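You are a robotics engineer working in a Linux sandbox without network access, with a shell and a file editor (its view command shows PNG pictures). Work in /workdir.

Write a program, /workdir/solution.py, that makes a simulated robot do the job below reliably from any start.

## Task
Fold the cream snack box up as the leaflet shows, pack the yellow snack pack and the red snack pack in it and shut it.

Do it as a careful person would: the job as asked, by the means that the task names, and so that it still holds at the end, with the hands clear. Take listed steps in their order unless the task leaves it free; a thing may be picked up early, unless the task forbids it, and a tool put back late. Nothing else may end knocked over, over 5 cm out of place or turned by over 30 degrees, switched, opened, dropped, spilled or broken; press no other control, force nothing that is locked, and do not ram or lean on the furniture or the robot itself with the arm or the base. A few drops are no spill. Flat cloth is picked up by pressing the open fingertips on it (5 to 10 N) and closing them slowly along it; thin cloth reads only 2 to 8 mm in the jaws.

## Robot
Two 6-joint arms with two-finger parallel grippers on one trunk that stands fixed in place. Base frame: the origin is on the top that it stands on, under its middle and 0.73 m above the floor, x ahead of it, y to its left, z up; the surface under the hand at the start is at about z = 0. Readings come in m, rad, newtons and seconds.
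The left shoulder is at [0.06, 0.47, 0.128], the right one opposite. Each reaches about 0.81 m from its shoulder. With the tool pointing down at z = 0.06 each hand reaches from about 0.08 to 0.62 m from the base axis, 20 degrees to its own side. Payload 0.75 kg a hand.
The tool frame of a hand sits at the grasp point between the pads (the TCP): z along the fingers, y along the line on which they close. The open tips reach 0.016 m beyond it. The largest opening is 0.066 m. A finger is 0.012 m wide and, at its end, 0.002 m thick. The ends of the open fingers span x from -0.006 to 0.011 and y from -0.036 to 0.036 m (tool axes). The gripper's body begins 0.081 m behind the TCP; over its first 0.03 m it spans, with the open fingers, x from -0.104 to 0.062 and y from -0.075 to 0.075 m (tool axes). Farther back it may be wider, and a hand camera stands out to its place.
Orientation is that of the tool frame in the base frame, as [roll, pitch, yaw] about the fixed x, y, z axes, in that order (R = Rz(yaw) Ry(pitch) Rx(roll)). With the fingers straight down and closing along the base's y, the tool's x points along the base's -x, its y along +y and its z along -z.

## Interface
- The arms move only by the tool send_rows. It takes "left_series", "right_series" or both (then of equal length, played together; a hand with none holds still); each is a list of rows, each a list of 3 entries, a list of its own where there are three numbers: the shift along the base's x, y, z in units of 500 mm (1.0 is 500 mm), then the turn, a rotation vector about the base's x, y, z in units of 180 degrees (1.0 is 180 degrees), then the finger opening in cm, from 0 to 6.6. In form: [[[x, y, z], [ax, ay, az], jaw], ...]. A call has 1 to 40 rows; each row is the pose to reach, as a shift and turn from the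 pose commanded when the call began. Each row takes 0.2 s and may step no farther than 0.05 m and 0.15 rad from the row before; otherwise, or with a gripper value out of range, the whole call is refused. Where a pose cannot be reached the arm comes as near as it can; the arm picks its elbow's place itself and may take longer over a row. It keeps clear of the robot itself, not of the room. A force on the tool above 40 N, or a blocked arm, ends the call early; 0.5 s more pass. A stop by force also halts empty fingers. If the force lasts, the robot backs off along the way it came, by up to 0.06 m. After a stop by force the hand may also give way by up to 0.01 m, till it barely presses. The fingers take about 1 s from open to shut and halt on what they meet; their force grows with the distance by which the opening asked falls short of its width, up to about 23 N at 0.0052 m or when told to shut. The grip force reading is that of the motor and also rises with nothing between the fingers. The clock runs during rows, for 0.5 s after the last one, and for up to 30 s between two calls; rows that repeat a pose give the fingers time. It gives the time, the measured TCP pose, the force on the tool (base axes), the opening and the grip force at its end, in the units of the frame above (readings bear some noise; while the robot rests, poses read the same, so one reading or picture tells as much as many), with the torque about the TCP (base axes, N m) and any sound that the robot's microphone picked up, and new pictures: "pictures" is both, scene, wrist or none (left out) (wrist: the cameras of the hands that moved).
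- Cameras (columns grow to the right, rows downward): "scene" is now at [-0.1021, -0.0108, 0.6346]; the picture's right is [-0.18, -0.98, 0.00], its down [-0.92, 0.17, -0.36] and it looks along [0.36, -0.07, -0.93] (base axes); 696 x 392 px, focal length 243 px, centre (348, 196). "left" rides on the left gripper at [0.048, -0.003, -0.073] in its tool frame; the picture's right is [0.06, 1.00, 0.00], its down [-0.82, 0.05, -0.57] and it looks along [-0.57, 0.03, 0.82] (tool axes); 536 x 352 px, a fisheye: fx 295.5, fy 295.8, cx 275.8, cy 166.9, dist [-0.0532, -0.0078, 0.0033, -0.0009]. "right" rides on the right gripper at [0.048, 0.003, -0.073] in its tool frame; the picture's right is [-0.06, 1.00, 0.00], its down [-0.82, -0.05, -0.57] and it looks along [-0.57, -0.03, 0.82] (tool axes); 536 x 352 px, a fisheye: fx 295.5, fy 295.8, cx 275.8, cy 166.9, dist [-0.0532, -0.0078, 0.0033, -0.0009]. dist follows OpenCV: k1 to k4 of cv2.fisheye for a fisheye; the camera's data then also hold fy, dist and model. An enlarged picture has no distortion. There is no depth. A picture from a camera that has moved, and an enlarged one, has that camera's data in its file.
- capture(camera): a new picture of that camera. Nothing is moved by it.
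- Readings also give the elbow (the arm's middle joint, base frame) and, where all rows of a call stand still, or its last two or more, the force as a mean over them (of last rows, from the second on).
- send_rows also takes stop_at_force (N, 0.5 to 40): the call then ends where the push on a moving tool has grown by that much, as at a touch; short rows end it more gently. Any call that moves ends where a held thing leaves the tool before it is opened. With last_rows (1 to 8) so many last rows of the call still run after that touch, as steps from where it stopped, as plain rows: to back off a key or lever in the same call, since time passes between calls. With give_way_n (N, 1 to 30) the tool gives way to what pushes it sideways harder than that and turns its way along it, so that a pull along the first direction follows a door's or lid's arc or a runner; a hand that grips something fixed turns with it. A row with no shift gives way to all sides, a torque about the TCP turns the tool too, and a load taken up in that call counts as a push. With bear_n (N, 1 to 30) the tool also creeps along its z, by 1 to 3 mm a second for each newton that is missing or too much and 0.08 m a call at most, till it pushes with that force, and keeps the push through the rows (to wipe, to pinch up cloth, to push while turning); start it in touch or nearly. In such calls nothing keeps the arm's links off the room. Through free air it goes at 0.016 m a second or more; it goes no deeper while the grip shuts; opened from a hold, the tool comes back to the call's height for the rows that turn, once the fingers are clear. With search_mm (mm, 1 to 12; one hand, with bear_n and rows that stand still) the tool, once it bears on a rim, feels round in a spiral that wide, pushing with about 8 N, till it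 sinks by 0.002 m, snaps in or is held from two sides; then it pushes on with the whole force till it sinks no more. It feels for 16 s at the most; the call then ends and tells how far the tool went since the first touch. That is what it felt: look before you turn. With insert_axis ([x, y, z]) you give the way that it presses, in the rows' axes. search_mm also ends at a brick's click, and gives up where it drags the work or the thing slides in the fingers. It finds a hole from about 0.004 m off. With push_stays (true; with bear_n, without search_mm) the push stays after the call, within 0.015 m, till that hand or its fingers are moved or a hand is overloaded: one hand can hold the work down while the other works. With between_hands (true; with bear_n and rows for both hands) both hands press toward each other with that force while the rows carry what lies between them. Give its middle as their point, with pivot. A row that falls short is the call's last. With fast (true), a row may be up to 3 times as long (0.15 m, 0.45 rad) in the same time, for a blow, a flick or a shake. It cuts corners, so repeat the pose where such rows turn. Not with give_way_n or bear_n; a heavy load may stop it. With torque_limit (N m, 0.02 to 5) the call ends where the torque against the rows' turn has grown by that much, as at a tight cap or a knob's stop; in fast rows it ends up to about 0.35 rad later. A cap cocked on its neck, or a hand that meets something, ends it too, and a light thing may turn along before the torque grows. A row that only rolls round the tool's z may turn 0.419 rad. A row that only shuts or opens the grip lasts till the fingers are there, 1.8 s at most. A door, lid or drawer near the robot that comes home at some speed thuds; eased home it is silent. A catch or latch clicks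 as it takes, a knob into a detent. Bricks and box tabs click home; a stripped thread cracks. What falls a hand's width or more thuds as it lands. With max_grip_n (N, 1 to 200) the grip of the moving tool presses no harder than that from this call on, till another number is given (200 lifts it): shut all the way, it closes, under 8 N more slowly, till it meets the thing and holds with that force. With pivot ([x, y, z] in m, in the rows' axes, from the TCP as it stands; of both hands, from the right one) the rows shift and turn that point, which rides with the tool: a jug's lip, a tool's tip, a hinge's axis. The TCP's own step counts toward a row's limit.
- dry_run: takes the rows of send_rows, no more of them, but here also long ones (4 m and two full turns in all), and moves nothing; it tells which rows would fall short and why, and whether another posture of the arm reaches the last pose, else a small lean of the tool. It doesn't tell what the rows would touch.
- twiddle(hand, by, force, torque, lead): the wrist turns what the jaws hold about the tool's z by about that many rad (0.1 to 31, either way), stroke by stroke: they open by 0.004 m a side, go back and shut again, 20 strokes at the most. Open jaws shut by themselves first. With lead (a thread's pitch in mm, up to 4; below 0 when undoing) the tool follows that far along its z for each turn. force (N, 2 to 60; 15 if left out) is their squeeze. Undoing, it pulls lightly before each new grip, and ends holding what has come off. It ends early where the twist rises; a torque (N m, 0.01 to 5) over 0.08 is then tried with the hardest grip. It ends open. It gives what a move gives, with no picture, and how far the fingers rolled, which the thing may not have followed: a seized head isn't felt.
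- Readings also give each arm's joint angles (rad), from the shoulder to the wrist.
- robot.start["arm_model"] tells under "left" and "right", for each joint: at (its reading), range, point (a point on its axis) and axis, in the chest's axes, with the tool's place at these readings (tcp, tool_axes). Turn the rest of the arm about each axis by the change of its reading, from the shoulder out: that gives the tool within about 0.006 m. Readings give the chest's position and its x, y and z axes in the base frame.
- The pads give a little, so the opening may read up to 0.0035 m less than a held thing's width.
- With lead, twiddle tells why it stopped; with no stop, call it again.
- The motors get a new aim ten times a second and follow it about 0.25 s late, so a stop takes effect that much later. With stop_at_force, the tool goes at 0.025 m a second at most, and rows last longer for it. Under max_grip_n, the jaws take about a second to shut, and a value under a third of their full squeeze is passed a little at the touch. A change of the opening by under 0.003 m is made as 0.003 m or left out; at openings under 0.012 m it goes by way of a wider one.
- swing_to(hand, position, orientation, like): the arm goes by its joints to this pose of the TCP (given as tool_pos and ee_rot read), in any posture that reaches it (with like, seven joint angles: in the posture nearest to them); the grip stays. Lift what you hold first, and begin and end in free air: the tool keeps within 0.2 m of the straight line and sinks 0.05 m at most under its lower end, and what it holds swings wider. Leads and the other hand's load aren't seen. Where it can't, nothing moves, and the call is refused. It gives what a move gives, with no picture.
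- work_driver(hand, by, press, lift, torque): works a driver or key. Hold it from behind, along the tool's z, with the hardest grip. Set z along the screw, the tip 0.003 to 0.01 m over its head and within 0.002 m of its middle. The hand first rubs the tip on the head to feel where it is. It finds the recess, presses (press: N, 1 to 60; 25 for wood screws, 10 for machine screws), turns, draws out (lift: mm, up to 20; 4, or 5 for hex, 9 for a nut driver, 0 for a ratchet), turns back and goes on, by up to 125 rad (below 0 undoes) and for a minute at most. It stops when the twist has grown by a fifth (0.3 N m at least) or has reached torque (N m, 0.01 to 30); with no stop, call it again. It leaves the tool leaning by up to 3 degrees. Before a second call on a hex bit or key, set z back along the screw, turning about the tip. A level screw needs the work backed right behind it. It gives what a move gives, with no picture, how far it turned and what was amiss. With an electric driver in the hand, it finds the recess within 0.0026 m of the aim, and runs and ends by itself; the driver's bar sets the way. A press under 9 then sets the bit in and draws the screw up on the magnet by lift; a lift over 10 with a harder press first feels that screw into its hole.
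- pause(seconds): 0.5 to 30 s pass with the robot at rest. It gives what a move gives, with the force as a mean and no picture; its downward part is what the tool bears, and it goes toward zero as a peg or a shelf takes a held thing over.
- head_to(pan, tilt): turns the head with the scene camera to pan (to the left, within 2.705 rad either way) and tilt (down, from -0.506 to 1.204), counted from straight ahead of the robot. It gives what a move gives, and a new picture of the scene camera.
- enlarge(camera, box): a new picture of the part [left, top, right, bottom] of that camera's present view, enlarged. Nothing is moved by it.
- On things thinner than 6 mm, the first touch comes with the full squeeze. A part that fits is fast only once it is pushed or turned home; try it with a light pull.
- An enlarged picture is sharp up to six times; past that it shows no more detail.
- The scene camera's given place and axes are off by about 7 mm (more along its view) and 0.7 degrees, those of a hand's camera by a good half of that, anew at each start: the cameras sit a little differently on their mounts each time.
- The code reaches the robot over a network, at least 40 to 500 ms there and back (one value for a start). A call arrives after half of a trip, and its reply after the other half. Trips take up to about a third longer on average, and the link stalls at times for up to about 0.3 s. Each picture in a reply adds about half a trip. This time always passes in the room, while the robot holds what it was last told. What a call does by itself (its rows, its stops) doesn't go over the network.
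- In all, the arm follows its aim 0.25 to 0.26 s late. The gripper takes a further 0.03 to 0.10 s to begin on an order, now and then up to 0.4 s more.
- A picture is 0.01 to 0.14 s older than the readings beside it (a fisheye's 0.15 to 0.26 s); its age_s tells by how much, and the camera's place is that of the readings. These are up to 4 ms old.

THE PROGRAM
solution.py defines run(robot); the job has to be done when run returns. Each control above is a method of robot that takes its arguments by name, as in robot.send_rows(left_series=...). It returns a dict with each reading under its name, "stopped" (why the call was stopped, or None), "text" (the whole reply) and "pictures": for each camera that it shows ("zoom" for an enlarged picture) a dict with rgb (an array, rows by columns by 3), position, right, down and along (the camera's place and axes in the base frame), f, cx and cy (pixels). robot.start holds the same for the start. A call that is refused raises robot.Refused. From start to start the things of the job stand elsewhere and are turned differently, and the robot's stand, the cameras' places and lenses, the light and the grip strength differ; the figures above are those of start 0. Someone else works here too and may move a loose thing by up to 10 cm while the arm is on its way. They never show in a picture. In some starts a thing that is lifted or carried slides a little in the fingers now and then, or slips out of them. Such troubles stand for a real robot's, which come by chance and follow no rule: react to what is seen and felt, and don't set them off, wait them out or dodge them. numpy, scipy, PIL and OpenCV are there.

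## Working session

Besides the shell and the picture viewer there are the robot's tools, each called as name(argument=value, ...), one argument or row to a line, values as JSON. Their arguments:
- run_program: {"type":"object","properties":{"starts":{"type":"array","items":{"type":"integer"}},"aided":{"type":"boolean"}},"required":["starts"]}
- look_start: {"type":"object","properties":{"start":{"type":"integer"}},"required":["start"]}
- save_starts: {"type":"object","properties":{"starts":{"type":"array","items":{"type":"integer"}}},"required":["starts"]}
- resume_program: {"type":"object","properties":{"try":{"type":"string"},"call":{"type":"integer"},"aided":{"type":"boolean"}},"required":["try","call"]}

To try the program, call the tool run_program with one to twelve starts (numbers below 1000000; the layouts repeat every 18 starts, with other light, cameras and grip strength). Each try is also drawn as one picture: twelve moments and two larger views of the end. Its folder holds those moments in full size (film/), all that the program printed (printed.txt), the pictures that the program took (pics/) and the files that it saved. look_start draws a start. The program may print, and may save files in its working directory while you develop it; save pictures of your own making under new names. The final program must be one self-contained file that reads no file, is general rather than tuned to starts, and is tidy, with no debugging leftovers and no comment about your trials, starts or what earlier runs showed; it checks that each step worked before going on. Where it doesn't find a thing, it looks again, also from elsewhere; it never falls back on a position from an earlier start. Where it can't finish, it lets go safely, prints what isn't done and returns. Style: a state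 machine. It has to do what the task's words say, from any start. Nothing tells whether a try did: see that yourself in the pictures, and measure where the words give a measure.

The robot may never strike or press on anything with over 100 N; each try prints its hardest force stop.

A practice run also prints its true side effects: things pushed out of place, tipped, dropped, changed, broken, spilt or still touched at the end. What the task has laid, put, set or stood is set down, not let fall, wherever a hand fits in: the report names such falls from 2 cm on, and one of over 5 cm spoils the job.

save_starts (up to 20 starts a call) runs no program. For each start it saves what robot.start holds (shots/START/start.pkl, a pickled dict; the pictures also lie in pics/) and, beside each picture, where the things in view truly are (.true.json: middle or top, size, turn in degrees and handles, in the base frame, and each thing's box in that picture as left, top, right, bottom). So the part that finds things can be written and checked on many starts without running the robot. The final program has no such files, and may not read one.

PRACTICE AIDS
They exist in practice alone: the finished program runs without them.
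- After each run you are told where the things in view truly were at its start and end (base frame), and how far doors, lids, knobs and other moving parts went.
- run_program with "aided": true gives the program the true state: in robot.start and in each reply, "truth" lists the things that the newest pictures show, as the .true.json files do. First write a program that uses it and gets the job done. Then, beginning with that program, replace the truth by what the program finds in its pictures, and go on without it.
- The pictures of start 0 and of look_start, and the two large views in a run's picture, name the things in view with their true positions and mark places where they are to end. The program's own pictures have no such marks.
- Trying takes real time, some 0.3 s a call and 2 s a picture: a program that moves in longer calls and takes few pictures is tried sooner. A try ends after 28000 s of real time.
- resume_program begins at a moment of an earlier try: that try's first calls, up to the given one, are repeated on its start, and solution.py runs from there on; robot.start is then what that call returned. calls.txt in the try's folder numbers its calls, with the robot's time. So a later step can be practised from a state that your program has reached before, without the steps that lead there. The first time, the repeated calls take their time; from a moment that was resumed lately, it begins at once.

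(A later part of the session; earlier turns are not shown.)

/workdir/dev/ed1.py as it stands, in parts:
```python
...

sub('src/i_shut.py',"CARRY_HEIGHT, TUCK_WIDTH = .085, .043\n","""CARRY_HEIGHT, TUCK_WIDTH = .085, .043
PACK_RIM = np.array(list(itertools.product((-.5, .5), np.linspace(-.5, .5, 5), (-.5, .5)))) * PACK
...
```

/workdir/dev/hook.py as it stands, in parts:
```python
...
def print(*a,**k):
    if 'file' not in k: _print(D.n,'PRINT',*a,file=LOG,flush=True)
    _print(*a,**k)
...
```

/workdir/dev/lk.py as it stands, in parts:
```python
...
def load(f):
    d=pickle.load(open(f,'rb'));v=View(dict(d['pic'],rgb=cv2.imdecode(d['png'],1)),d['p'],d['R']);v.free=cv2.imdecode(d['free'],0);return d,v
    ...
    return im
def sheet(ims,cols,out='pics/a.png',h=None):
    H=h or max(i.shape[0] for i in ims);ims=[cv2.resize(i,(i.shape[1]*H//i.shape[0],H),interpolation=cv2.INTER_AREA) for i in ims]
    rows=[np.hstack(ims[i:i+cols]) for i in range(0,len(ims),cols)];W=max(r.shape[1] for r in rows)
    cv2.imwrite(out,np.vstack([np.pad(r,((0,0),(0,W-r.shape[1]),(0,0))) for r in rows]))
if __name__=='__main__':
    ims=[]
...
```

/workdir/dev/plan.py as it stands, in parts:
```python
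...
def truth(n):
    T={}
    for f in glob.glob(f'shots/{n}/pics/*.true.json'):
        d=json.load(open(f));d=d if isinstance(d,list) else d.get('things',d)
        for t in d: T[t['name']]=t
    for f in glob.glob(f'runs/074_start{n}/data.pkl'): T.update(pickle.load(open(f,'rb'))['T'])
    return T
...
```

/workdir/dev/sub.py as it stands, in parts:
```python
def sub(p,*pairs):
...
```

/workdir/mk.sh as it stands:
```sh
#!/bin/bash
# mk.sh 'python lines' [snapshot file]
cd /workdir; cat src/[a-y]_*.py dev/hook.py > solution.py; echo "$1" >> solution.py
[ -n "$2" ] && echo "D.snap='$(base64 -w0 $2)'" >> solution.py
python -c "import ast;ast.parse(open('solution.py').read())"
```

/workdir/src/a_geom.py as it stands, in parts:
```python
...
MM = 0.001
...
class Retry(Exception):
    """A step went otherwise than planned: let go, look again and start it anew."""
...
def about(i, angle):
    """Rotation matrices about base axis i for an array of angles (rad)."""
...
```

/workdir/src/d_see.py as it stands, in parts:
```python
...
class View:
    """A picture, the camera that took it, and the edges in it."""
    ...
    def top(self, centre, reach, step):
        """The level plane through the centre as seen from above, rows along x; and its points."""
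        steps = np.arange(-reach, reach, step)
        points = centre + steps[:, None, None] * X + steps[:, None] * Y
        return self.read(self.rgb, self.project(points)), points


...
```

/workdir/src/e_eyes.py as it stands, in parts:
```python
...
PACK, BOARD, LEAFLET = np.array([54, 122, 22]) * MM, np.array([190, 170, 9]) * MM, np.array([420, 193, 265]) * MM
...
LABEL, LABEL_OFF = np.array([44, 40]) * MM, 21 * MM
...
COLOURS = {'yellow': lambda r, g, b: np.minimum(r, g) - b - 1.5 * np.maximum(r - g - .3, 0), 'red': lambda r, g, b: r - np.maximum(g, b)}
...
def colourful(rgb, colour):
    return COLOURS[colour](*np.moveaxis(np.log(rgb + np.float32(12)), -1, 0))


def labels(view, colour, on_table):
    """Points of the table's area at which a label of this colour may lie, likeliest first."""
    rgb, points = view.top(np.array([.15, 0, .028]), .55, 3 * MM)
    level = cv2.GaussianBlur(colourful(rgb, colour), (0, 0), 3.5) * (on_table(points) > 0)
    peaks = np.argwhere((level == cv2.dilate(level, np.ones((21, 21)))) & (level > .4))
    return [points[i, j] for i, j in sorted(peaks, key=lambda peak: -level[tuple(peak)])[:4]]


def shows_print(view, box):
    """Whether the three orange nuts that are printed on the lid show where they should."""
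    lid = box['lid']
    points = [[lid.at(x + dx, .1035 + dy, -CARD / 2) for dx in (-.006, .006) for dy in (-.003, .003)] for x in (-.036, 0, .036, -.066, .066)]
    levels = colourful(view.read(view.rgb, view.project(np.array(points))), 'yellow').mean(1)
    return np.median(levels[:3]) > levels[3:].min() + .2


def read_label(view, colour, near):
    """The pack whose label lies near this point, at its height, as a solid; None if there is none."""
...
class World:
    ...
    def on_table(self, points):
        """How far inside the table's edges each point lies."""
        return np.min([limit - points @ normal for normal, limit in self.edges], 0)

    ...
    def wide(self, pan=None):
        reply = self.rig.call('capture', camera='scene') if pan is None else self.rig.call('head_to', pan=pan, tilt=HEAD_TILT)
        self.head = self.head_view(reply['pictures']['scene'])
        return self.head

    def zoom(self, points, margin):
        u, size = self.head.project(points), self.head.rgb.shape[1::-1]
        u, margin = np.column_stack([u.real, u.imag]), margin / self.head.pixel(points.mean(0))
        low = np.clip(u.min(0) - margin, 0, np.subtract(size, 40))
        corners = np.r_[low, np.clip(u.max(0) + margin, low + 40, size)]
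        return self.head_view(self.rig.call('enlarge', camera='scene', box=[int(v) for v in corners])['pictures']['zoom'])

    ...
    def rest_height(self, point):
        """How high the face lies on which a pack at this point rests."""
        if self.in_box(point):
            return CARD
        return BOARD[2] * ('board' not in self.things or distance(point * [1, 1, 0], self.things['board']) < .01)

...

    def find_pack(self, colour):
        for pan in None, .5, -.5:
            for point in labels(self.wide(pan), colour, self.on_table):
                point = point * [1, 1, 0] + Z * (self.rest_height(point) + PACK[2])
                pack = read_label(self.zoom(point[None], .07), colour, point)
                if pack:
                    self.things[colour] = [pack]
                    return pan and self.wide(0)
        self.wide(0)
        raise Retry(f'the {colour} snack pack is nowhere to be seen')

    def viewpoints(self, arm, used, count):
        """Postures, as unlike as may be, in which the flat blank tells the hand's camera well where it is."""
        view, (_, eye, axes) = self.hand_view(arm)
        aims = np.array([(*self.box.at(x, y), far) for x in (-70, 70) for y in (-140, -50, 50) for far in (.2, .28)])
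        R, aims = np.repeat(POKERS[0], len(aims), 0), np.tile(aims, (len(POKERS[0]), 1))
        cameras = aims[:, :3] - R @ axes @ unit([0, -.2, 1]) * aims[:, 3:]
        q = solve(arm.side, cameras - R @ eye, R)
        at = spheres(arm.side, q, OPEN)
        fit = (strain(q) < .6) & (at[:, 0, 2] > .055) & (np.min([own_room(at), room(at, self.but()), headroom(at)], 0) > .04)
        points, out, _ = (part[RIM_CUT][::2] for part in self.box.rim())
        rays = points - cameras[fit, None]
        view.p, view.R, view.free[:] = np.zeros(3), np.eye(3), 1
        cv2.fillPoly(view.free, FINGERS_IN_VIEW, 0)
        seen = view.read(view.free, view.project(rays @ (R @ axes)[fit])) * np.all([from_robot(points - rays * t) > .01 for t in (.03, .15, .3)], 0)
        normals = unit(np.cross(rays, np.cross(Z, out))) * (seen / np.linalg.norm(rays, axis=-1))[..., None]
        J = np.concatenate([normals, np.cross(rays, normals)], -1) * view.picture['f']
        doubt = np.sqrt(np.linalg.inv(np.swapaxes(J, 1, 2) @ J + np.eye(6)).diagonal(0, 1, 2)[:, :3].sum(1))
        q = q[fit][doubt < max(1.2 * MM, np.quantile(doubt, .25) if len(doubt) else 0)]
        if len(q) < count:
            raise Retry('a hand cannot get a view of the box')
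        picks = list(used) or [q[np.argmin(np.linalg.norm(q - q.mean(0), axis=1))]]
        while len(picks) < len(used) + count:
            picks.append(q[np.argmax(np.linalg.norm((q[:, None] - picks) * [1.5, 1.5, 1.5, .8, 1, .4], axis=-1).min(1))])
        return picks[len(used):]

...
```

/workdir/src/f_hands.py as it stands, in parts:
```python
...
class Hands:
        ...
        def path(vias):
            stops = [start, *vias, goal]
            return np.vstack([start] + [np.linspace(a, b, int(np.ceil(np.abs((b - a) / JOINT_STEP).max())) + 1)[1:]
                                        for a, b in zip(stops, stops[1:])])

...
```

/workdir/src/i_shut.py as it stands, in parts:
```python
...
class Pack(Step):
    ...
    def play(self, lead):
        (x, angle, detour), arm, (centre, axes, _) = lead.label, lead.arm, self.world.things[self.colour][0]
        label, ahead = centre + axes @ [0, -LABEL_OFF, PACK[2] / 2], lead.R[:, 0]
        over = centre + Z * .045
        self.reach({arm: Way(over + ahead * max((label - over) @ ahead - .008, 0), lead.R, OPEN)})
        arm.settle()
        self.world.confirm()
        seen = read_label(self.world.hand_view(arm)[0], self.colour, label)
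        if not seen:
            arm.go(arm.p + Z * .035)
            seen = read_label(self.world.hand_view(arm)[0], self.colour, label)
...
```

run_program(
  starts=[152,149,134,122,116,133],
  aided=true,
)

```text
start 152: the program ran to its end; ended at 27 s after 35 calls; force stops 0; side effects: none; picture: runs/091_start152/film.png
truly, at the start (base frame, m): cream snack box middle [0.218, 0.135, 0.002], turned 9.0 degrees; yellow snack pack middle [0.112, -0.227, 0.02], turned 19.0 degrees; cream snack box inside top [0.218, 0.136, 0.003], turned 9.0 degrees; red snack pack middle [0.2, -0.194, 0.02], turned 23.0 degrees; cream snack box right front ear middle [0.354, 0.043, 0.002], turned to -0.0 degrees (shut 90.0, open 0.0); cream snack box front wall middle [0.236, 0.024, 0.002], turned to -0.0 degrees (shut 90.0, open 0.0); cream snack box wall top middle [0.241, -0.005, 0.002], turned to -0.0 degrees (shut 90.0, open 0.0); cream snack box right side middle [0.336, 0.154, 0.002], turned to 0.0 degrees (shut 90.0, open 0.0); cream snack box inner wall middle [0.246, -0.033, 0.002], turned to -0.0 degrees (shut 90.0, open 0.0); cream snack box right back ear middle [0.318, 0.264, 0.002], turned to 0.0 degrees (shut 90.0, open 0.0); cream snack box left front ear middle [0.119, 0.004, 0.002], turned to -0.0 degrees (shut 90.0, open 0.0); small board middle [0.156, -0.211, 0.005], turned 21.0 degrees; cream snack box back wall middle [0.2, 0.245, 0.002], turned to -0.0 degrees (shut 90.0, open 0.0); cream snack box left side middle [0.1, 0.115, 0.002], turned to 0.0 degrees (shut 90.0, open 0.0); cream snack box left back ear middle [0.082, 0.225, 0.002], turned to 0.0 degrees (shut 90.0, open 0.0); cream snack box right lid wing middle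 [0.289, 0.372, 0.002], turned to 0.0 degrees (shut 90.0, open 0.0)
truly, at the end (base frame, m): cream snack box middle [0.218, 0.135, 0.002], turned 9.0 degrees; yellow snack pack middle [0.112, -0.227, 0.02], turned 19.0 degrees; cream snack box inside top [0.218, 0.136, 0.003], turned 9.0 degrees; red snack pack middle [0.2, -0.194, 0.02], turned 23.0 degrees; cream snack box right lid wing middle [0.289, 0.372, 0.002], turned to 0.0 degrees (shut 90.0, open 0.0); cream snack box right back ear middle [0.318, 0.264, 0.002], turned to 0.0 degrees (shut 90.0, open 0.0); cream snack box lid flap middle [0.165, 0.452, 0.002], turned to 0.0 degrees (shut 90.0, open 0.0); cream snack box lid middle [0.182, 0.351, 0.002], turned to 0.0 degrees (shut 90.0, open 0.0); cream snack box back wall middle [0.2, 0.245, 0.002], turned to -0.0 degrees (shut 90.0, open 0.0); cream snack box right side middle [0.336, 0.154, 0.002], turned to 0.0 degrees (shut 90.0, open 0.0)
truly, parts that move: cream snack box right front ear turns from 90 (shut) to 0 (open) degrees: -0 at the start, -0 to -0 on the way, -0 at the end; cream snack box front wall turns from 90 (shut) to 0 (open) degrees: -0 at the start, -0 to -0 on the way, -0 at the end; cream snack box wall top turns from 90 (shut) to 0 (open) degrees: -0 at the start, -0 to -0 on the way, -0 at the end; cream snack box right side turns from 90 (shut) to 0 (open) degrees: 0 at the start, 0 to 0 on the way, 0 at the end; cream snack box inner wall turns from 90 (shut) to 0 (open) degrees: -0 at the start, -0 to -0 on the way, -0 at the end; cream snack box right back ear turns from 90 (shut) to 0 (open) degrees: 0 at the start, 0 to 0 on the way, 0 at the end; cream snack box left front ear turns from 90 (shut) to 0 (open) degrees: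 -0 at the start, -0 to -0 on the way, -0 at the end; cream snack box back wall turns from 90 (shut) to 0 (open) degrees: -0 at the start, -0 to -0 on the way, -0 at the end

start 149: the program ran to its end; ended at 28 s after 27 calls; force stops 0; side effects: none; picture: runs/091_start149/film.png
truly, at the start (base frame, m): cream snack box middle [0.124, 0.232, 0.002], turned -20.0 degrees; yellow snack pack middle [0.207, -0.164, 0.02], turned -150.0 degrees; cream snack box inside top [0.124, 0.234, 0.003], turned -20.0 degrees; red snack pack middle [0.128, -0.214, 0.02], turned -146.0 degrees; cream snack box right lid wing middle [0.303, 0.404, 0.002], turned to 0.0 degrees (shut 90.0, open 0.0); cream snack box right back ear middle [0.274, 0.297, 0.002], turned to 0.0 degrees (shut 90.0, open 0.0); cream snack box lid middle [0.199, 0.438, 0.002], turned to 0.0 degrees (shut 90.0, open 0.0); cream snack box lid flap middle [0.234, 0.535, 0.002], turned to 0.0 degrees (shut 90.0, open 0.0); cream snack box back wall middle [0.162, 0.338, 0.002], turned to -0.0 degrees (shut 90.0, open 0.0); cream snack box right side middle [0.236, 0.192, 0.002], turned to 0.0 degrees (shut 90.0, open 0.0); cream snack box left back ear middle [0.05, 0.378, 0.002], turned to 0.0 degrees (shut 90.0, open 0.0); small board middle [0.168, -0.189, 0.005], turned -148.0 degrees; cream snack box right front ear middle [0.198, 0.086, 0.002], turned to -0.0 degrees (shut 90.0, open 0.0)
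truly, at the end (base frame, m): cream snack box middle [0.124, 0.232, 0.002], turned -20.0 degrees; yellow snack pack middle [0.207, -0.164, 0.02], turned -150.0 degrees; cream snack box inside top [0.124, 0.234, 0.003], turned -20.0 degrees; red snack pack middle [0.128, -0.214, 0.02], turned -146.0 degrees; cream snack box right lid wing middle [0.303, 0.404, 0.002], turned to 0.0 degrees (shut 90.0, open 0.0); cream snack box lid flap middle [0.234, 0.535, 0.002], turned to 0.0 degrees (shut 90.0, open 0.0); cream snack box lid middle [0.199, 0.438, 0.002], turned to 0.0 degrees (shut 90.0, open 0.0); cream snack box right back ear middle [0.274, 0.297, 0.002], turned to 0.0 degrees (shut 90.0, open 0.0); cream snack box back wall middle [0.162, 0.338, 0.002], turned to -0.0 degrees (shut 90.0, open 0.0); cream snack box right side middle [0.236, 0.192, 0.002], turned to 0.0 degrees (shut 90.0, open 0.0)
truly, parts that move: cream snack box right lid wing turns from 90 (shut) to 0 (open) degrees: 0 at the start, 0 to 0 on the way, 0 at the end; cream snack box right back ear turns from 90 (shut) to 0 (open) degrees: 0 at the start, 0 to 0 on the way, 0 at the end; cream snack box lid turns from 90 (shut) to 0 (open) degrees: 0 at the start, 0 to 0 on the way, 0 at the end; cream snack box lid flap turns from 90 (shut) to 0 (open) degrees: 0 at the start, 0 to 0 on the way, 0 at the end; cream snack box back wall turns from 90 (shut) to 0 (open) degrees: -0 at the start, -0 to -0 on the way, -0 at the end; cream snack box right side turns from 90 (shut) to 0 (open) degrees: 0 at the start, 0 to 0 on the way, 0 at the end; cream snack box left back ear turns from 90 (shut) to 0 (open) degrees: 0 at the start, 0 to 0 on the way, 0 at the end; cream snack box right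 front ear turns from 90 (shut) to 0 (open) degrees: -0 at the start, -0 to -0 on the way, -0 at the end

start 134: the program ran to its end; ended at 36 s after 34 calls; force stops 0; side effects: none; picture: runs/091_start134/film.png
truly, at the start (base frame, m): cream snack box middle [0.218, 0.135, 0.002], turned 9.0 degrees; yellow snack pack middle [0.112, -0.227, 0.02], turned 19.0 degrees; cream snack box inside top [0.218, 0.136, 0.003], turned 9.0 degrees; red snack pack middle [0.2, -0.194, 0.02], turned 23.0 degrees; cream snack box right front ear middle [0.354, 0.043, 0.002], turned to -0.0 degrees (shut 90.0, open 0.0); cream snack box front wall middle [0.236, 0.024, 0.002], turned to -0.0 degrees (shut 90.0, open 0.0); cream snack box wall top middle [0.241, -0.005, 0.002], turned to -0.0 degrees (shut 90.0, open 0.0); cream snack box inner wall middle [0.246, -0.033, 0.002], turned to -0.0 degrees (shut 90.0, open 0.0); cream snack box right side middle [0.336, 0.154, 0.002], turned to 0.0 degrees (shut 90.0, open 0.0); cream snack box left front ear middle [0.119, 0.004, 0.002], turned to -0.0 degrees (shut 90.0, open 0.0); cream snack box right back ear middle [0.318, 0.264, 0.002], turned to 0.0 degrees (shut 90.0, open 0.0); cream snack box back wall middle [0.2, 0.245, 0.002], turned to -0.0 degrees (shut 90.0, open 0.0); cream snack box left side middle [0.1, 0.115, 0.002], turned to 0.0 degrees (shut 90.0, open 0.0); small board middle [0.156, -0.211, 0.005], turned 21.0 degrees; cream snack box left back ear middle [0.082, 0.225, 0.002], turned to 0.0 degrees (shut 90.0, open 0.0); cream snack box right lid wing middle [0.289, 0.372, 0.002], turned to 0.0 degrees (shut 90.0, open 0.0)
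truly, at the end (base frame, m): cream snack box middle [0.218, 0.135, 0.002], turned 9.0 degrees; yellow snack pack middle [0.112, -0.227, 0.02], turned 19.0 degrees; cream snack box inside top [0.218, 0.136, 0.003], turned 9.0 degrees; red snack pack middle [0.2, -0.194, 0.02], turned 23.0 degrees; cream snack box right lid wing middle [0.289, 0.372, 0.002], turned to 0.0 degrees (shut 90.0, open 0.0); cream snack box right back ear middle [0.318, 0.264, 0.002], turned to 0.0 degrees (shut 90.0, open 0.0); cream snack box lid flap middle [0.165, 0.452, 0.002], turned to 0.0 degrees (shut 90.0, open 0.0); cream snack box lid middle [0.182, 0.351, 0.002], turned to 0.0 degrees (shut 90.0, open 0.0); cream snack box back wall middle [0.2, 0.245, 0.002], turned to -0.0 degrees (shut 90.0, open 0.0); cream snack box right side middle [0.336, 0.154, 0.002], turned to 0.0 degrees (shut 90.0, open 0.0)
truly, parts that move: cream snack box right front ear turns from 90 (shut) to 0 (open) degrees: -0 at the start, -0 to -0 on the way, -0 at the end; cream snack box front wall turns from 90 (shut) to 0 (open) degrees: -0 at the start, -0 to -0 on the way, -0 at the end; cream snack box wall top turns from 90 (shut) to 0 (open) degrees: -0 at the start, -0 to -0 on the way, -0 at the end; cream snack box inner wall turns from 90 (shut) to 0 (open) degrees: -0 at the start, -0 to -0 on the way, -0 at the end; cream snack box right side turns from 90 (shut) to 0 (open) degrees: 0 at the start, 0 to 0 on the way, 0 at the end; cream snack box left front ear turns from 90 (shut) to 0 (open) degrees: -0 at the start, -0 to -0 on the way, -0 at the end; cream snack box right back ear turns from 90 (shut) to 0 (open) degrees: 0 at the start, 0 to 0 on the way, 0 at the end; cream snack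 box back wall turns from 90 (shut) to 0 (open) degrees: -0 at the start, -0 to -0 on the way, -0 at the end

start 122: the program ran to its end; ended at 26 s after 26 calls; force stops 0; side effects: none; picture: runs/091_start122/film.png
truly, at the start (base frame, m): cream snack box middle [0.188, 0.069, 0.002], turned -7.0 degrees; yellow snack pack middle [0.157, -0.205, 0.02], turned -82.0 degrees; cream snack box inside top [0.188, 0.071, 0.003], turned -7.0 degrees; red snack pack middle [0.174, -0.298, 0.02], turned -78.0 degrees; cream snack box right side middle [0.307, 0.054, 0.002], turned to 0.0 degrees (shut 90.0, open 0.0); cream snack box right back ear middle [0.32, 0.165, 0.002], turned to 0.0 degrees (shut 90.0, open 0.0); cream snack box right front ear middle [0.292, -0.058, 0.002], turned to -0.0 degrees (shut 90.0, open 0.0); cream snack box back wall middle [0.202, 0.18, 0.002], turned to -0.0 degrees (shut 90.0, open 0.0); cream snack box front wall middle [0.174, -0.042, 0.002], turned to -0.0 degrees (shut 90.0, open 0.0); cream snack box wall top middle [0.17, -0.071, 0.002], turned to -0.0 degrees (shut 90.0, open 0.0); cream snack box right lid wing middle [0.324, 0.276, 0.002], turned to 0.0 degrees (shut 90.0, open 0.0); cream snack box inner wall middle [0.167, -0.099, 0.002], turned to -0.0 degrees (shut 90.0, open 0.0); cream snack box lid middle [0.215, 0.287, 0.002], turned to -0.0 degrees (shut 90.0, open 0.0); cream snack box left side middle [0.069, 0.084, 0.002], turned to 0.0 degrees (shut 90.0, open 0.0); small board middle [0.165, -0.252, 0.005], turned -80.0 degrees; cream snack box left back ear middle [0.083, 0.195, 0.002], turned to 0.0 degrees (shut 90.0, open 0.0)
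truly, at the end (base frame, m): cream snack box middle [0.188, 0.069, 0.002], turned -7.0 degrees; yellow snack pack middle [0.157, -0.205, 0.02], turned -82.0 degrees; cream snack box inside top [0.188, 0.071, 0.003], turned -7.0 degrees; red snack pack middle [0.174, -0.298, 0.02], turned -78.0 degrees; cream snack box lid flap middle [0.228, 0.388, 0.002], turned to 0.0 degrees (shut 90.0, open 0.0); cream snack box right lid wing middle [0.324, 0.276, 0.002], turned to 0.0 degrees (shut 90.0, open 0.0); cream snack box lid middle [0.215, 0.287, 0.002], turned to -0.0 degrees (shut 90.0, open 0.0); small board middle [0.165, -0.252, 0.005], turned -80.0 degrees; cream snack box right back ear middle [0.32, 0.165, 0.002], turned to 0.0 degrees (shut 90.0, open 0.0)
truly, parts that move: cream snack box right side turns from 90 (shut) to 0 (open) degrees: 0 at the start, 0 to 0 on the way, 0 at the end; cream snack box right back ear turns from 90 (shut) to 0 (open) degrees: 0 at the start, 0 to 0 on the way, 0 at the end; cream snack box right front ear turns from 90 (shut) to 0 (open) degrees: -0 at the start, -0 to -0 on the way, -0 at the end; cream snack box back wall turns from 90 (shut) to 0 (open) degrees: -0 at the start, -0 to -0 on the way, -0 at the end; cream snack box front wall turns from 90 (shut) to 0 (open) degrees: -0 at the start, -0 to -0 on the way, -0 at the end; cream snack box wall top turns from 90 (shut) to 0 (open) degrees: -0 at the start, -0 to -0 on the way, -0 at the end; cream snack box right lid wing turns from 90 (shut) to 0 (open) degrees: 0 at the start, 0 to 0 on the way, 0 at the end; cream snack box inner wall turns from 90 (shut) to 0 (open) degrees: -0 at the start, -0 to -0 on the way, -0 at the end

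start 116: the program ran to its end; ended at 30 s after 35 calls; force stops 0; side effects: none; picture: runs/091_start116/film.png
truly, at the start (base frame, m): cream snack box middle [0.218, 0.135, 0.002], turned 9.0 degrees; yellow snack pack middle [0.112, -0.227, 0.02], turned 19.0 degrees; cream snack box inside top [0.218, 0.136, 0.003], turned 9.0 degrees; red snack pack middle [0.2, -0.194, 0.02], turned 23.0 degrees; cream snack box right front ear middle [0.354, 0.043, 0.002], turned to -0.0 degrees (shut 90.0, open 0.0); cream snack box front wall middle [0.236, 0.024, 0.002], turned to -0.0 degrees (shut 90.0, open 0.0); cream snack box wall top middle [0.241, -0.005, 0.002], turned to -0.0 degrees (shut 90.0, open 0.0); cream snack box inner wall middle [0.246, -0.033, 0.002], turned to -0.0 degrees (shut 90.0, open 0.0); cream snack box right side middle [0.336, 0.154, 0.002], turned to 0.0 degrees (shut 90.0, open 0.0); small board middle [0.156, -0.211, 0.005], turned 21.0 degrees; cream snack box left front ear middle [0.119, 0.004, 0.002], turned to -0.0 degrees (shut 90.0, open 0.0); cream snack box right back ear middle [0.317, 0.265, 0.002], turned to 0.0 degrees (shut 90.0, open 0.0); cream snack box back wall middle [0.199, 0.245, 0.002], turned to -0.0 degrees (shut 90.0, open 0.0); cream snack box left side middle [0.1, 0.115, 0.002], turned to 0.0 degrees (shut 90.0, open 0.0); cream snack box left back ear middle [0.082, 0.225, 0.002], turned to 0.0 degrees (shut 90.0, open 0.0); cream snack box right lid wing middle [0.289, 0.372, 0.002], turned to 0.0 degrees (shut 90.0, open 0.0)
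truly, at the end (base frame, m): cream snack box middle [0.218, 0.135, 0.002], turned 9.0 degrees; yellow snack pack middle [0.112, -0.227, 0.02], turned 19.0 degrees; cream snack box inside top [0.218, 0.136, 0.003], turned 9.0 degrees; red snack pack middle [0.2, -0.194, 0.02], turned 23.0 degrees; cream snack box right lid wing middle [0.289, 0.372, 0.002], turned to 0.0 degrees (shut 90.0, open 0.0); cream snack box right back ear middle [0.317, 0.265, 0.002], turned to 0.0 degrees (shut 90.0, open 0.0); cream snack box lid flap middle [0.165, 0.452, 0.002], turned to 0.0 degrees (shut 90.0, open 0.0); cream snack box lid middle [0.182, 0.351, 0.002], turned to 0.0 degrees (shut 90.0, open 0.0); cream snack box back wall middle [0.199, 0.245, 0.002], turned to -0.0 degrees (shut 90.0, open 0.0); cream snack box right side middle [0.336, 0.154, 0.002], turned to 0.0 degrees (shut 90.0, open 0.0)
truly, parts that move: cream snack box right front ear turns from 90 (shut) to 0 (open) degrees: -0 at the start, -0 to -0 on the way, -0 at the end; cream snack box front wall turns from 90 (shut) to 0 (open) degrees: -0 at the start, -0 to -0 on the way, -0 at the end; cream snack box wall top turns from 90 (shut) to 0 (open) degrees: -0 at the start, -0 to -0 on the way, -0 at the end; cream snack box inner wall turns from 90 (shut) to 0 (open) degrees: -0 at the start, -0 to -0 on the way, -0 at the end; cream snack box right side turns from 90 (shut) to 0 (open) degrees: 0 at the start, 0 to 0 on the way, 0 at the end; cream snack box left front ear turns from 90 (shut) to 0 (open) degrees: -0 at the start, -0 to -0 on the way, -0 at the end; cream snack box right back ear turns from 90 (shut) to 0 (open) degrees: 0 at the start, 0 to 0 on the way, 0 at the end; cream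 snack box back wall turns from 90 (shut) to 0 (open) degrees: -0 at the start, -0 to -0 on the way, -0 at the end

start 133: the program ran to its end; ended at 29 s after 26 calls; force stops 0; side effects: none; picture: runs/091_start133/film.png
truly, at the start (base frame, m): cream snack box middle [0.131, -0.195, 0.002], turned -175.0 degrees; yellow snack pack middle [0.212, 0.219, 0.02], turned 175.0 degrees; cream snack box inside top [0.131, -0.197, 0.003], turned -175.0 degrees; red snack pack middle [0.118, 0.223, 0.02], turned 179.0 degrees; box leaflet middle [0.456, -0.144, 0.133], turned -87.0 degrees; cream snack box left back ear middle [0.261, -0.295, 0.002], turned to 0.0 degrees (shut 90.0, open 0.0); cream snack box left side middle [0.25, -0.184, 0.002], turned to 0.0 degrees (shut 90.0, open 0.0); cream snack box left front ear middle [0.24, -0.072, 0.002], turned to -0.0 degrees (shut 90.0, open 0.0); small board middle [0.165, 0.221, 0.005], turned 177.0 degrees; cream snack box left lid wing middle [0.261, -0.407, 0.002], turned to 0.0 degrees (shut 90.0, open 0.0); cream snack box back wall middle [0.142, -0.307, 0.002], turned to -0.0 degrees (shut 90.0, open 0.0); cream snack box inner wall middle [0.116, -0.026, 0.002], turned to -0.0 degrees (shut 90.0, open 0.0); cream snack box wall top middle [0.118, -0.055, 0.002], turned to -0.0 degrees (shut 90.0, open 0.0); cream snack box front wall middle [0.121, -0.083, 0.002], turned to -0.0 degrees (shut 90.0, open 0.0); cream snack box lid middle [0.152, -0.413, 0.002], turned to 0.0 degrees (shut 90.0, open 0.0); cream snack box lid flap middle [0.161, -0.515, 0.002], turned to 0.0 degrees (shut 90.0, open 0.0)
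truly, at the end (base frame, m): cream snack box middle [0.131, -0.195, 0.002], turned -175.0 degrees; yellow snack pack middle [0.212, 0.219, 0.02], turned 175.0 degrees; cream snack box inside top [0.131, -0.197, 0.003], turned -175.0 degrees; red snack pack middle [0.118, 0.223, 0.02], turned 179.0 degrees; cream snack box left lid wing middle [0.261, -0.407, 0.002], turned to 0.0 degrees (shut 90.0, open 0.0); cream snack box left back ear middle [0.261, -0.295, 0.002], turned to 0.0 degrees (shut 90.0, open 0.0); cream snack box lid flap middle [0.161, -0.515, 0.002], turned to 0.0 degrees (shut 90.0, open 0.0); cream snack box lid middle [0.152, -0.413, 0.002], turned to 0.0 degrees (shut 90.0, open 0.0); box leaflet middle [0.456, -0.144, 0.133], turned -87.0 degrees; cream snack box back wall middle [0.142, -0.307, 0.002], turned to -0.0 degrees (shut 90.0, open 0.0); cream snack box left side middle [0.25, -0.184, 0.002], turned to 0.0 degrees (shut 90.0, open 0.0)
truly, parts that move: cream snack box left back ear turns from 90 (shut) to 0 (open) degrees: 0 at the start, 0 to 0 on the way, 0 at the end; cream snack box left side turns from 90 (shut) to 0 (open) degrees: 0 at the start, 0 to 0 on the way, 0 at the end; cream snack box left front ear turns from 90 (shut) to 0 (open) degrees: -0 at the start, -0 to -0 on the way, -0 at the end; cream snack box left lid wing turns from 90 (shut) to 0 (open) degrees: 0 at the start, 0 to 0 on the way, 0 at the end; cream snack box back wall turns from 90 (shut) to 0 (open) degrees: -0 at the start, -0 to -0 on the way, -0 at the end; cream snack box inner wall turns from 90 (shut) to 0 (open) degrees: -0 at the start, -0 to -0 on the way, -0 at the end; cream snack box wall top turns from 90 (shut) to 0 (open)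 degrees: -0 at the start, -0 to -0 on the way, -0 at the end; cream snack box front wall turns from 90 (shut) to 0 (open) degrees: -0 at the start, -0 to -0 on the way, -0 at the end
```

```bash
cd /workdir; export OMP_NUM_THREADS=1 OPENBLAS_NUM_THREADS=1; for d in runs/091_*; do echo $d $(cat $d/log.txt | tr '\n' ';' | sed 's/  */ /g' | cut -c1-700); done; cat > /tmp/g3.py <<'E'
import sys;sys.path.insert(0,'dev')
from lk import *
L=[(d[-3:],*x) for d in sorted(glob.glob('runs/091_*')) for x in pickle.load(open(d+'/labels.pkl','rb'))]
if __name__=='__main__':
  ims=[]
  for n,pan,c,p,t,pic,P,R in L:
    v=View(pic,P,R);rgb,_=v.top(p,.06,.0008);im=np.ascontiguousarray(rgb[...,::-1]);cv2.putText(im,'%s %.1f %.2f %s'%(n,pan,np.quantile(colourful(rgb,c),.95),'ok' if read_label(v,c,p) else 'NO'),(2,12),0,.4,(255,0,0),1);ims.append(im)
  cv2.imwrite('pics/a.png',np.vstack([np.hstack(ims[i:i+10]) for i in range(0,len(ims),10)]))
E
python /tmp/g3.py
```

```text
runs/091_start116 20 survey @223,139,10 e5,5,1.3 l none b165,-204e12 r207,-183e12 y121,-222e10 edges [np.float64(0.38), np.float64(0.39)];0 yellow [0] [9.7 4.9 0. ];0 red [] [9. 6. 0.];0.5 yellow [0] [8.2 9.8 0. ];0.5 red [3] [ 7.3 10.6 0. ];-0.5 yellow [0] [8.6 0.5 0. ];-0.5 red [] [8.1 1.8 0. ];1.0 yellow [0] [ 4.8 13.7 0. ];1.0 red [3] [ 3.5 14.6 0. ];-1.0 yellow [0] [ 5.8 -2.4 0. ];-1.0 red [2] [ 5.1 -1. 0. ];
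runs/091_start122 11 survey @185,70,-6 e-3,2,0.1 l none b164,-248e3 r171,-294e4 y154,-202e3 edges [np.float64(0.33)];0 yellow [0] [-2.4 3. 0. ];0 red [0] [-2.3 3.9 0. ];0.5 yellow [0] [-2.4 2.7 0. ];0.5 red [1] [-2.5 3.8 0. ];-0.5 yellow [0] [-2.4 3.6 0. ];-0.5 red [1] [-2.1 4.3 0. ];1.0 yellow [0] [-2.5 3.1 0. ];1.0 red [1] [-2.7 4.6 0. ];-1.0 yellow [0] [-2.3 4.3 0. ];-1.0 red [3] [-1.9 4.8 0. ];
runs/091_start133 11 survey @132,-207,-174 e1,-12,0.1 l460,-158e15 b167,206e14 r119,210e12 y214,206e13 edges [];0 yellow [0] [ 2.2 -12.8 0. ];0 red [0] [ 2. -12.2 0. ];0.5 yellow [0] [ 8.6 -11.1 0. ];0.5 red [0] [ 8.5 -10.4 0. ];-0.5 yellow [0] [ -4.8 -11.7 0. ];-0.5 red [0] [ -4.8 -11.1 0. ];1.0 yellow [0] [13. -6.5 0. ];1.0 red [0] [12.9 -5.7 0. ];-1.0 yellow [0] [-10.4 -7.7 0. ];-1.0 red [0] [-10.4 -7.2 0. ];
runs/091_start134 19 survey @228,129,10 e11,-6,1.2 l none b170,-213e15 r215,-189e15 y126,-232e15 edges [np.float64(0.39), np.float64(0.39)];0 yellow [0] [14.5 -4.8 0. ];0 red [] [13.9 -4.2 0. ];0.5 yellow [0] [16. 3.8 0. ];0.5 red [2] [15.2 4.5 0. ];-0.5 yellow [0] [ 9.2 -11.3 0. ];-0.5 red [3] [ 8.6 -10.2 0. ];1.0 yellow [0] [13. 14. 0.];1.0 red [3] [12. 13.3 0. ];-1.0 yellow [0] [ 1.4 -13.8 0. ];-1.0 red [1] [ 0.6 -12.5 0. ];
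runs/091_start149 12 survey @124,232,-20 e0,1,-0.0 l none b168,-186e2 r128,-211e2 y207,-161e2 edges [np.float64(0.33)];0 yellow [0] [0.9 2.6 0. ];0 red [1] [0.3 2.4 0. ];0.5 yellow [0] [1. 2.4 0. ];0.5 red [0] [0.3 2.1 0. ];-0.5 yellow [0] [0.8 2.9 0. ];-0.5 red [0] [0.2 2.4 0. ];1.0 yellow [0] [1.2 2.2 0. ];1.0 red [0] [0.3 2.1 0. ];-1.0 yellow [0] [0.6 2.9 0. ];-1.0 red [0] [0.1 2.5 0. ];
runs/091_start152 20 survey @229,135,10 e11,1,1.0 l none b169,-206e14 r210,-184e14 y125,-225e14 edges [np.float64(0.39), np.float64(0.39)];0 yellow [0] [14. 1.5 0. ];0 red [] [13.5 2.2 0. ];0.5 yellow [0] [11.6 9.3 0. ];0.5 red [3] [11.1 9.7 0. ];-0.5 yellow [0] [12.4 -5.9 0. ];-0.5 red [] [12.1 -5. 0. ];1.0 yellow [0] [ 6.1 15.6 0. ];1.0 red [3] [ 5. 16. 0.];-1.0 yellow [0] [ 7.6 -11.2 0. ];-1.0 red [3] [ 7. -10.2 0. ];
```

View /workdir/pics/a.png

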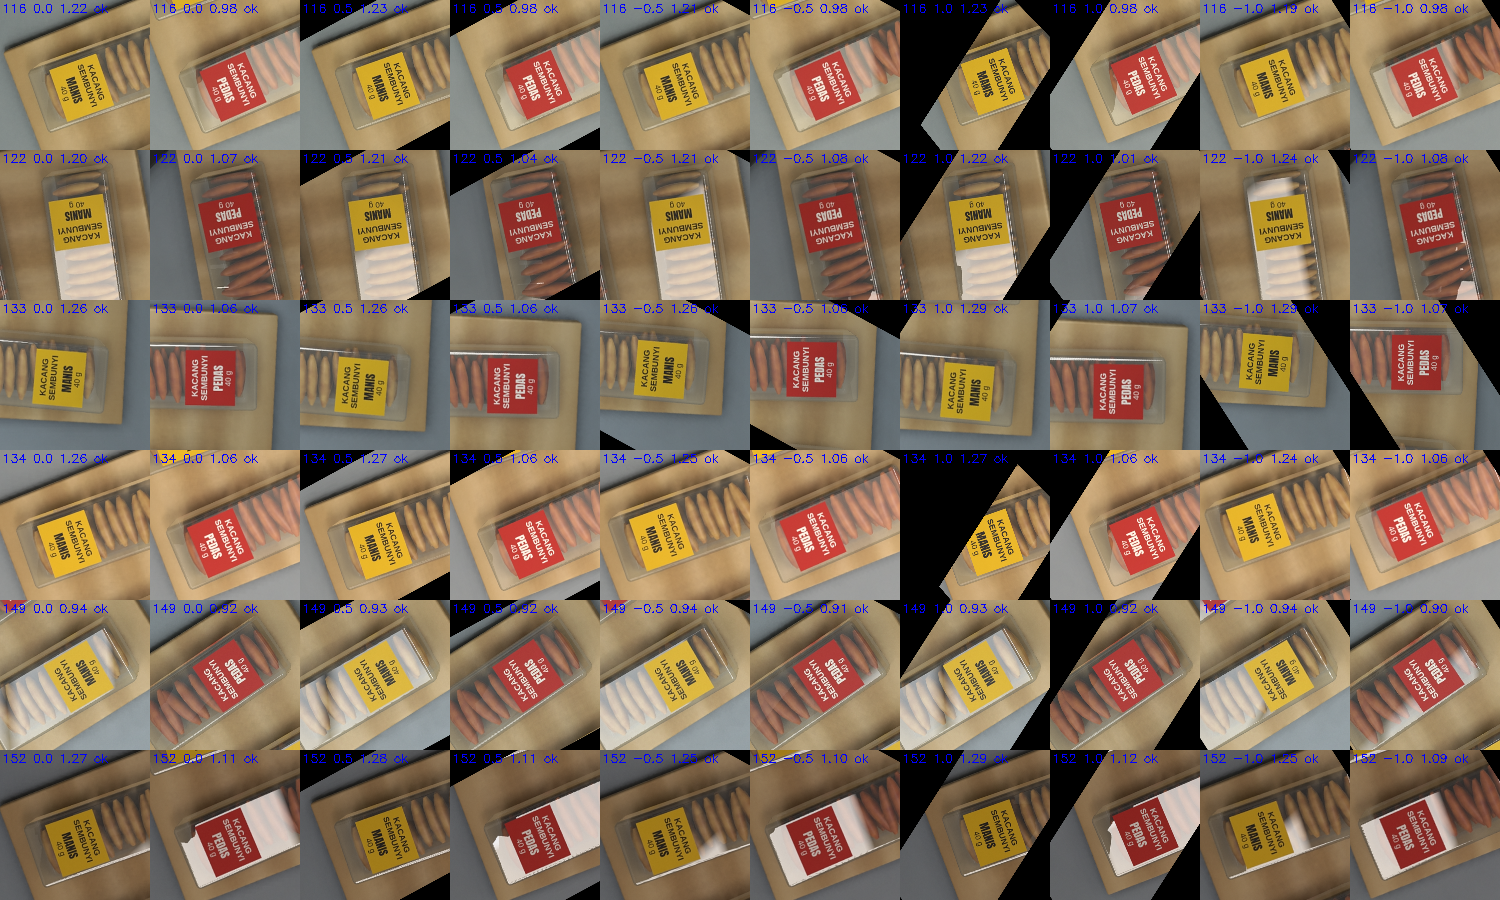

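```bash
cd /workdir; export OMP_NUM_THREADS=1 OPENBLAS_NUM_THREADS=1; ls runs/091_start152/pics | head -8; cat > /tmp/g4.py <<'E'
import sys;sys.path.insert(0,'dev')
from lk import *
import json
ims=[]
for n,edge in (152,.39),(116,.38),(122,.33):
    fs=[f for f in sorted(glob.glob(f'runs/091_start{n}/pics/*scene.png'))];f=fs[2] if len(fs)>2 else fs[-1]
    j=json.load(open(f[:-4]+'.json'));j=j.get('camera',j);v=View(dict(j,rgb=cv2.imread(f)[...,::-1]))
    rgb,pts=v.top(np.array([.15,0,.028]),.55,3*MM);im=np.ascontiguousarray(rgb[...,::-1])
    for i,p in enumerate(labels(v,'red',lambda p:np.minimum(p[...,0]+.065,edge-p[...,0]))):
        u=((p-pts[0,0])/.003).astype(int);cv2.circle(im,(int(u[1]),int(u[0])),9,(0,255,0),1);cv2.putText(im,str(i),(int(u[1])+8,int(u[0])),0,.5,(0,255,0),1)
    ims.append(im)
cv2.imwrite('pics/a.png',np.hstack(ims))
E
python /tmp/g4.py
```

```text
000_left.json
000_left.png
000_right.json
000_right.png
000_scene.json
000_scene.png
005_scene.json
005_scene.png
```

View /workdir/pics/a.png

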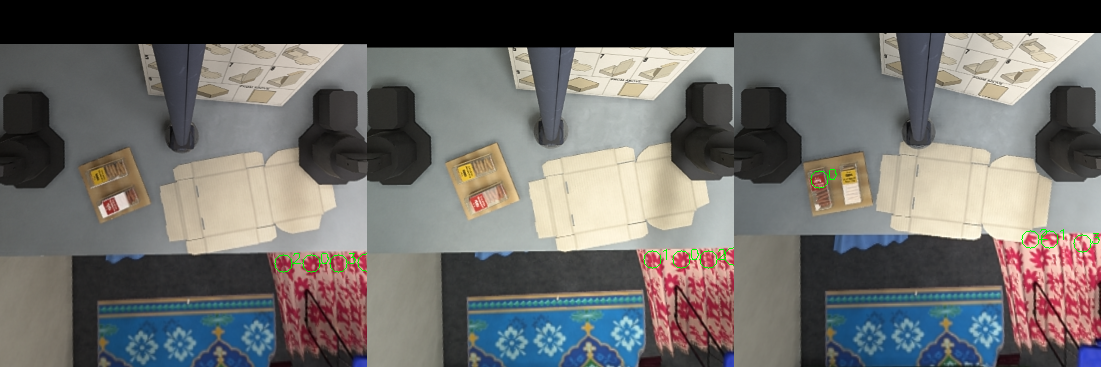

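```bash
cd /workdir; export OMP_NUM_THREADS=1 OPENBLAS_NUM_THREADS=1
PYTHONPATH=dev python - <<'E'
from sub import sub
sub('src/e_eyes.py',
"""    level = cv2.GaussianBlur(colourful(rgb, colour), (0, 0), 3.5) * (on_table(points) > 0)
    peaks = np.argwhere((level == cv2.dilate(level, np.ones((21, 21)))) & (level > .4))
    return [points[i, j] for i, j in sorted(peaks, key=lambda peak: -level[tuple(peak)])[:4]]
""","""    patch, surround = (cv2.GaussianBlur(np.maximum(colourful(rgb, colour), 0), (0, 0), blur) for blur in (4.5, 18))
    level = (patch - 1.3 * surround) * (on_table(points) > 0)
    peaks = np.argwhere((level == cv2.dilate(level, np.ones((21, 21)))) & (level > .1))
    return [points[i, j] for i, j in sorted(peaks, key=lambda peak: -level[tuple(peak)])[:7]]
""",
("    def find_pack(self, colour):","    def viewpoints"),
"""    def pack_near(self, colour, points):
        \"\"\"The first pack of this colour that a close look at these points shows; None if there is none.\"\"\"
        for point in points:
            point = point * [1, 1, 0] + Z * (self.rest_height(point) + PACK[2])
            if pack := read_label(self.zoom(point[None], .07), colour, point):
                return pack
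        return None

    def find_pack(self, colour):
        for pan in None, .5, -.5, 1., -1.:
            known = [label_of(pack) for pack in self.things.get(colour, ())]
            pack = self.pack_near(colour, known + labels(self.wide(pan), colour, self.on_table))
            if pan:
                self.wide(0)
                pack = pack and (self.pack_near(colour, [label_of(pack)]) or pack)
            if pack:
                self.things[colour] = [pack]
                return
        raise Retry(f'the {colour} snack pack is nowhere to be seen')

""",
"""def shows_print(view, box):""",'''def label_of(pack):
    centre, axes, _ = pack
    return centre + axes @ [0, -LABEL_OFF, PACK[2] / 2]


def shows_print(view, box):''')
sub('src/i_shut.py',"label, ahead = centre + axes @ [0, -LABEL_OFF, PACK[2] / 2], lead.R[:, 0]","label, ahead = label_of((centre, axes, PACK / 2)), lead.R[:, 0]")
E
grep -n "def pack_near" -A26 src/e_eyes.py | tail -n 8; cat dev/sub.py
cat > /tmp/g5.py <<'E'
import sys;sys.path.insert(0,'dev')
from plan import *
E0={5:.34,8:.41,14:.35};o=[]
for n in range(100,160):
    st=pickle.load(open(f'shots/{n}/start.pkl','rb'));T=truth(n);v=View(st['pictures']['scene']);r=[]
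    for col in COLOURS:
        t=T[col+' snack pack'];p=np.array(t['centre'])+about(2,np.radians(t['yaw']))@[0,-LABEL_OFF,.011]
        found=labels(v,col,lambda p:np.minimum(p[...,0]+.065,E0.get(n%18,9)-p[...,0]));k=[i for i,f in enumerate(found) if np.linalg.norm((f-p)[:2])<.035]
        rgb,pts=v.top(np.array([.15,0,.028]),.55,3*MM);a,b=(cv2.GaussianBlur(np.maximum(colourful(rgb,col),0),(0,0),s) for s in (4.5,18))
        u=((found[k[0]]-pts[0,0])/.003).round().astype(int) if k else None
        r.append('%s/%d:%.2f'%(k[0] if k else '-',len(found),(a-1.3*b)[u[0],u[1]] if k else 0))
    o.append('%d %s'%(n,' '.join(r)))
print(' | '.join(o))
E
python /tmp/g5.py
```

```text
303-
304-    def viewpoints(self, arm, used, count):
305-        """Postures, as unlike as may be, in which the flat blank tells the hand's camera well where it is."""
306-        view, (_, eye, axes) = self.hand_view(arm)
307-        aims = np.array([(*self.box.at(x, y), far) for x in (-70, 70) for y in (-140, -50, 50) for far in (.2, .28)])
308-        R, aims = np.repeat(POKERS[0], len(aims), 0), np.tile(aims, (len(POKERS[0]), 1))
309-        cameras = aims[:, :3] - R @ axes @ unit([0, -.2, 1]) * aims[:, 3:]
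310-        q = solve(arm.side, cameras - R @ eye, R)
def sub(p,*pairs):
    s=open(p).read()
    for a,b in zip(pairs[::2],pairs[1::2]):
        if isinstance(a,tuple):
            i=s.index(a[0]);j=s.index(a[1],i) if a[1] else len(s);s=s[:i]+b+s[j:]
        else:
            assert s.count(a)==1,(p,a,s.count(a));s=s.replace(a,b)
    open(p,'w').write(s)
100 0/1:0.46 0/1:0.42 | 101 0/2:0.60 0/1:0.32 | 102 0/2:0.53 0/1:0.30 | 103 0/2:0.56 0/1:0.33 | 104 0/2:0.44 0/2:0.31 | 105 0/1:0.54 0/1:0.32 | 106 0/1:0.56 0/1:0.33 | 107 0/1:0.54 0/1:0.35 | 108 0/2:0.58 0/1:0.31 | 109 0/3:0.60 0/1:0.32 | 110 0/2:0.56 0/1:0.34 | 111 0/3:0.59 0/1:0.36 | 112 0/3:0.57 0/1:0.31 | 113 0/3:0.50 0/3:0.33 | 114 0/2:0.59 0/1:0.33 | 115 0/3:0.62 0/1:0.34 | 116 0/1:0.51 1/4:0.27 | 117 0/2:0.59 0/1:0.32 | 118 0/1:0.49 0/1:0.39 | 119 0/3:0.62 0/1:0.30 | 120 0/1:0.56 0/1:0.33 | 121 0/2:0.57 0/1:0.35 | 122 0/1:0.46 0/4:0.33 | 123 0/2:0.57 0/1:0.32 | 124 0/1:0.52 0/1:0.37 | 125 0/3:0.55 0/1:0.32 | 126 0/2:0.51 0/1:0.39 | 127 0/2:0.53 0/1:0.43 | 128 0/3:0.50 0/1:0.43 | 129 0/2:0.60 0/1:0.34 | 130 0/3:0.57 0/1:0.31 | 131 0/2:0.44 0/3:0.33 | 132 0/1:0.55 0/1:0.37 | 133 0/2:0.59 0/1:0.30 | 134 0/1:0.52 1/4:0.29 | 135 0/1:0.48 0/1:0.42 | 136 0/1:0.50 0/1:0.39 | 137 0/1:0.57 0/1:0.36 | 138 0/3:0.53 0/1:0.34 | 139 0/1:0.55 0/1:0.34 | 140 0/2:0.49 0/2:0.33 | 141 0/1:0.49 0/1:0.39 | 142 0/2:0.51 0/1:0.39 | 143 0/1:0.53 0/1:0.35 | 144 0/1:0.51 0/1:0.33 | 145 0/2:0.58 0/1:0.36 | 146 0/2:0.60 0/1:0.34 | 147 0/2:0.52 0/1:0.35 | 148 0/3:0.52 0/1:0.36 | 149 0/3:0.37 0/3:0.31 | 150 0/2:0.60 0/1:0.28 | 151 0/4:0.62 0/1:0.35 | 152 0/2:0.57 2/5:0.22 | 153 0/1:0.54 0/1:0.33 | 154 0/1:0.50 0/1:0.37 | 155 0/2:0.61 0/1:0.32 | 156 0/1:0.54 0/1:0.34 | 157 0/2:0.57 0/1:0.35 | 158 0/2:0.53 0/4:0.33 | 159 0/1:0.53 0/1:0.36
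```

```bash
cd /workdir; export OMP_NUM_THREADS=1 OPENBLAS_NUM_THREADS=1; timeout 300 python dev/smoke.py 5 2>&1 | tail -n 3 | cut -c1-400; rm -rf old/src_092; cp -r src old/src_092; ./mk.sh "D.notes=('tipped','Pack','Shut','Roll')"
```

```text
Rarl0.3 RaRSl0.2 [18.9>180,150,55] Ralr0.1 RaLSr0.1 EaRBl0.1 EaLBl0.1 EaLFr0.1 [20.6>130,140,64] EaRFl0.5 RaLS2r0.1 RaRS2l0.1 TiFl0.0 RaFr0.2 RoFr0.2 TiBr0.4 RaBl0.8 [12.0>169,50,4] TwLWl0.0 TwRWl0.3 [2.0>169,75,-85b20] CrRWr0.1 CrLWl0.1 [12.0>169,75,-40] TwPl0.1 Payr0.1 Parr0.3 [7.5>169,100,-145] ShLr0.1 PrLl0.0 done sim 1110
```

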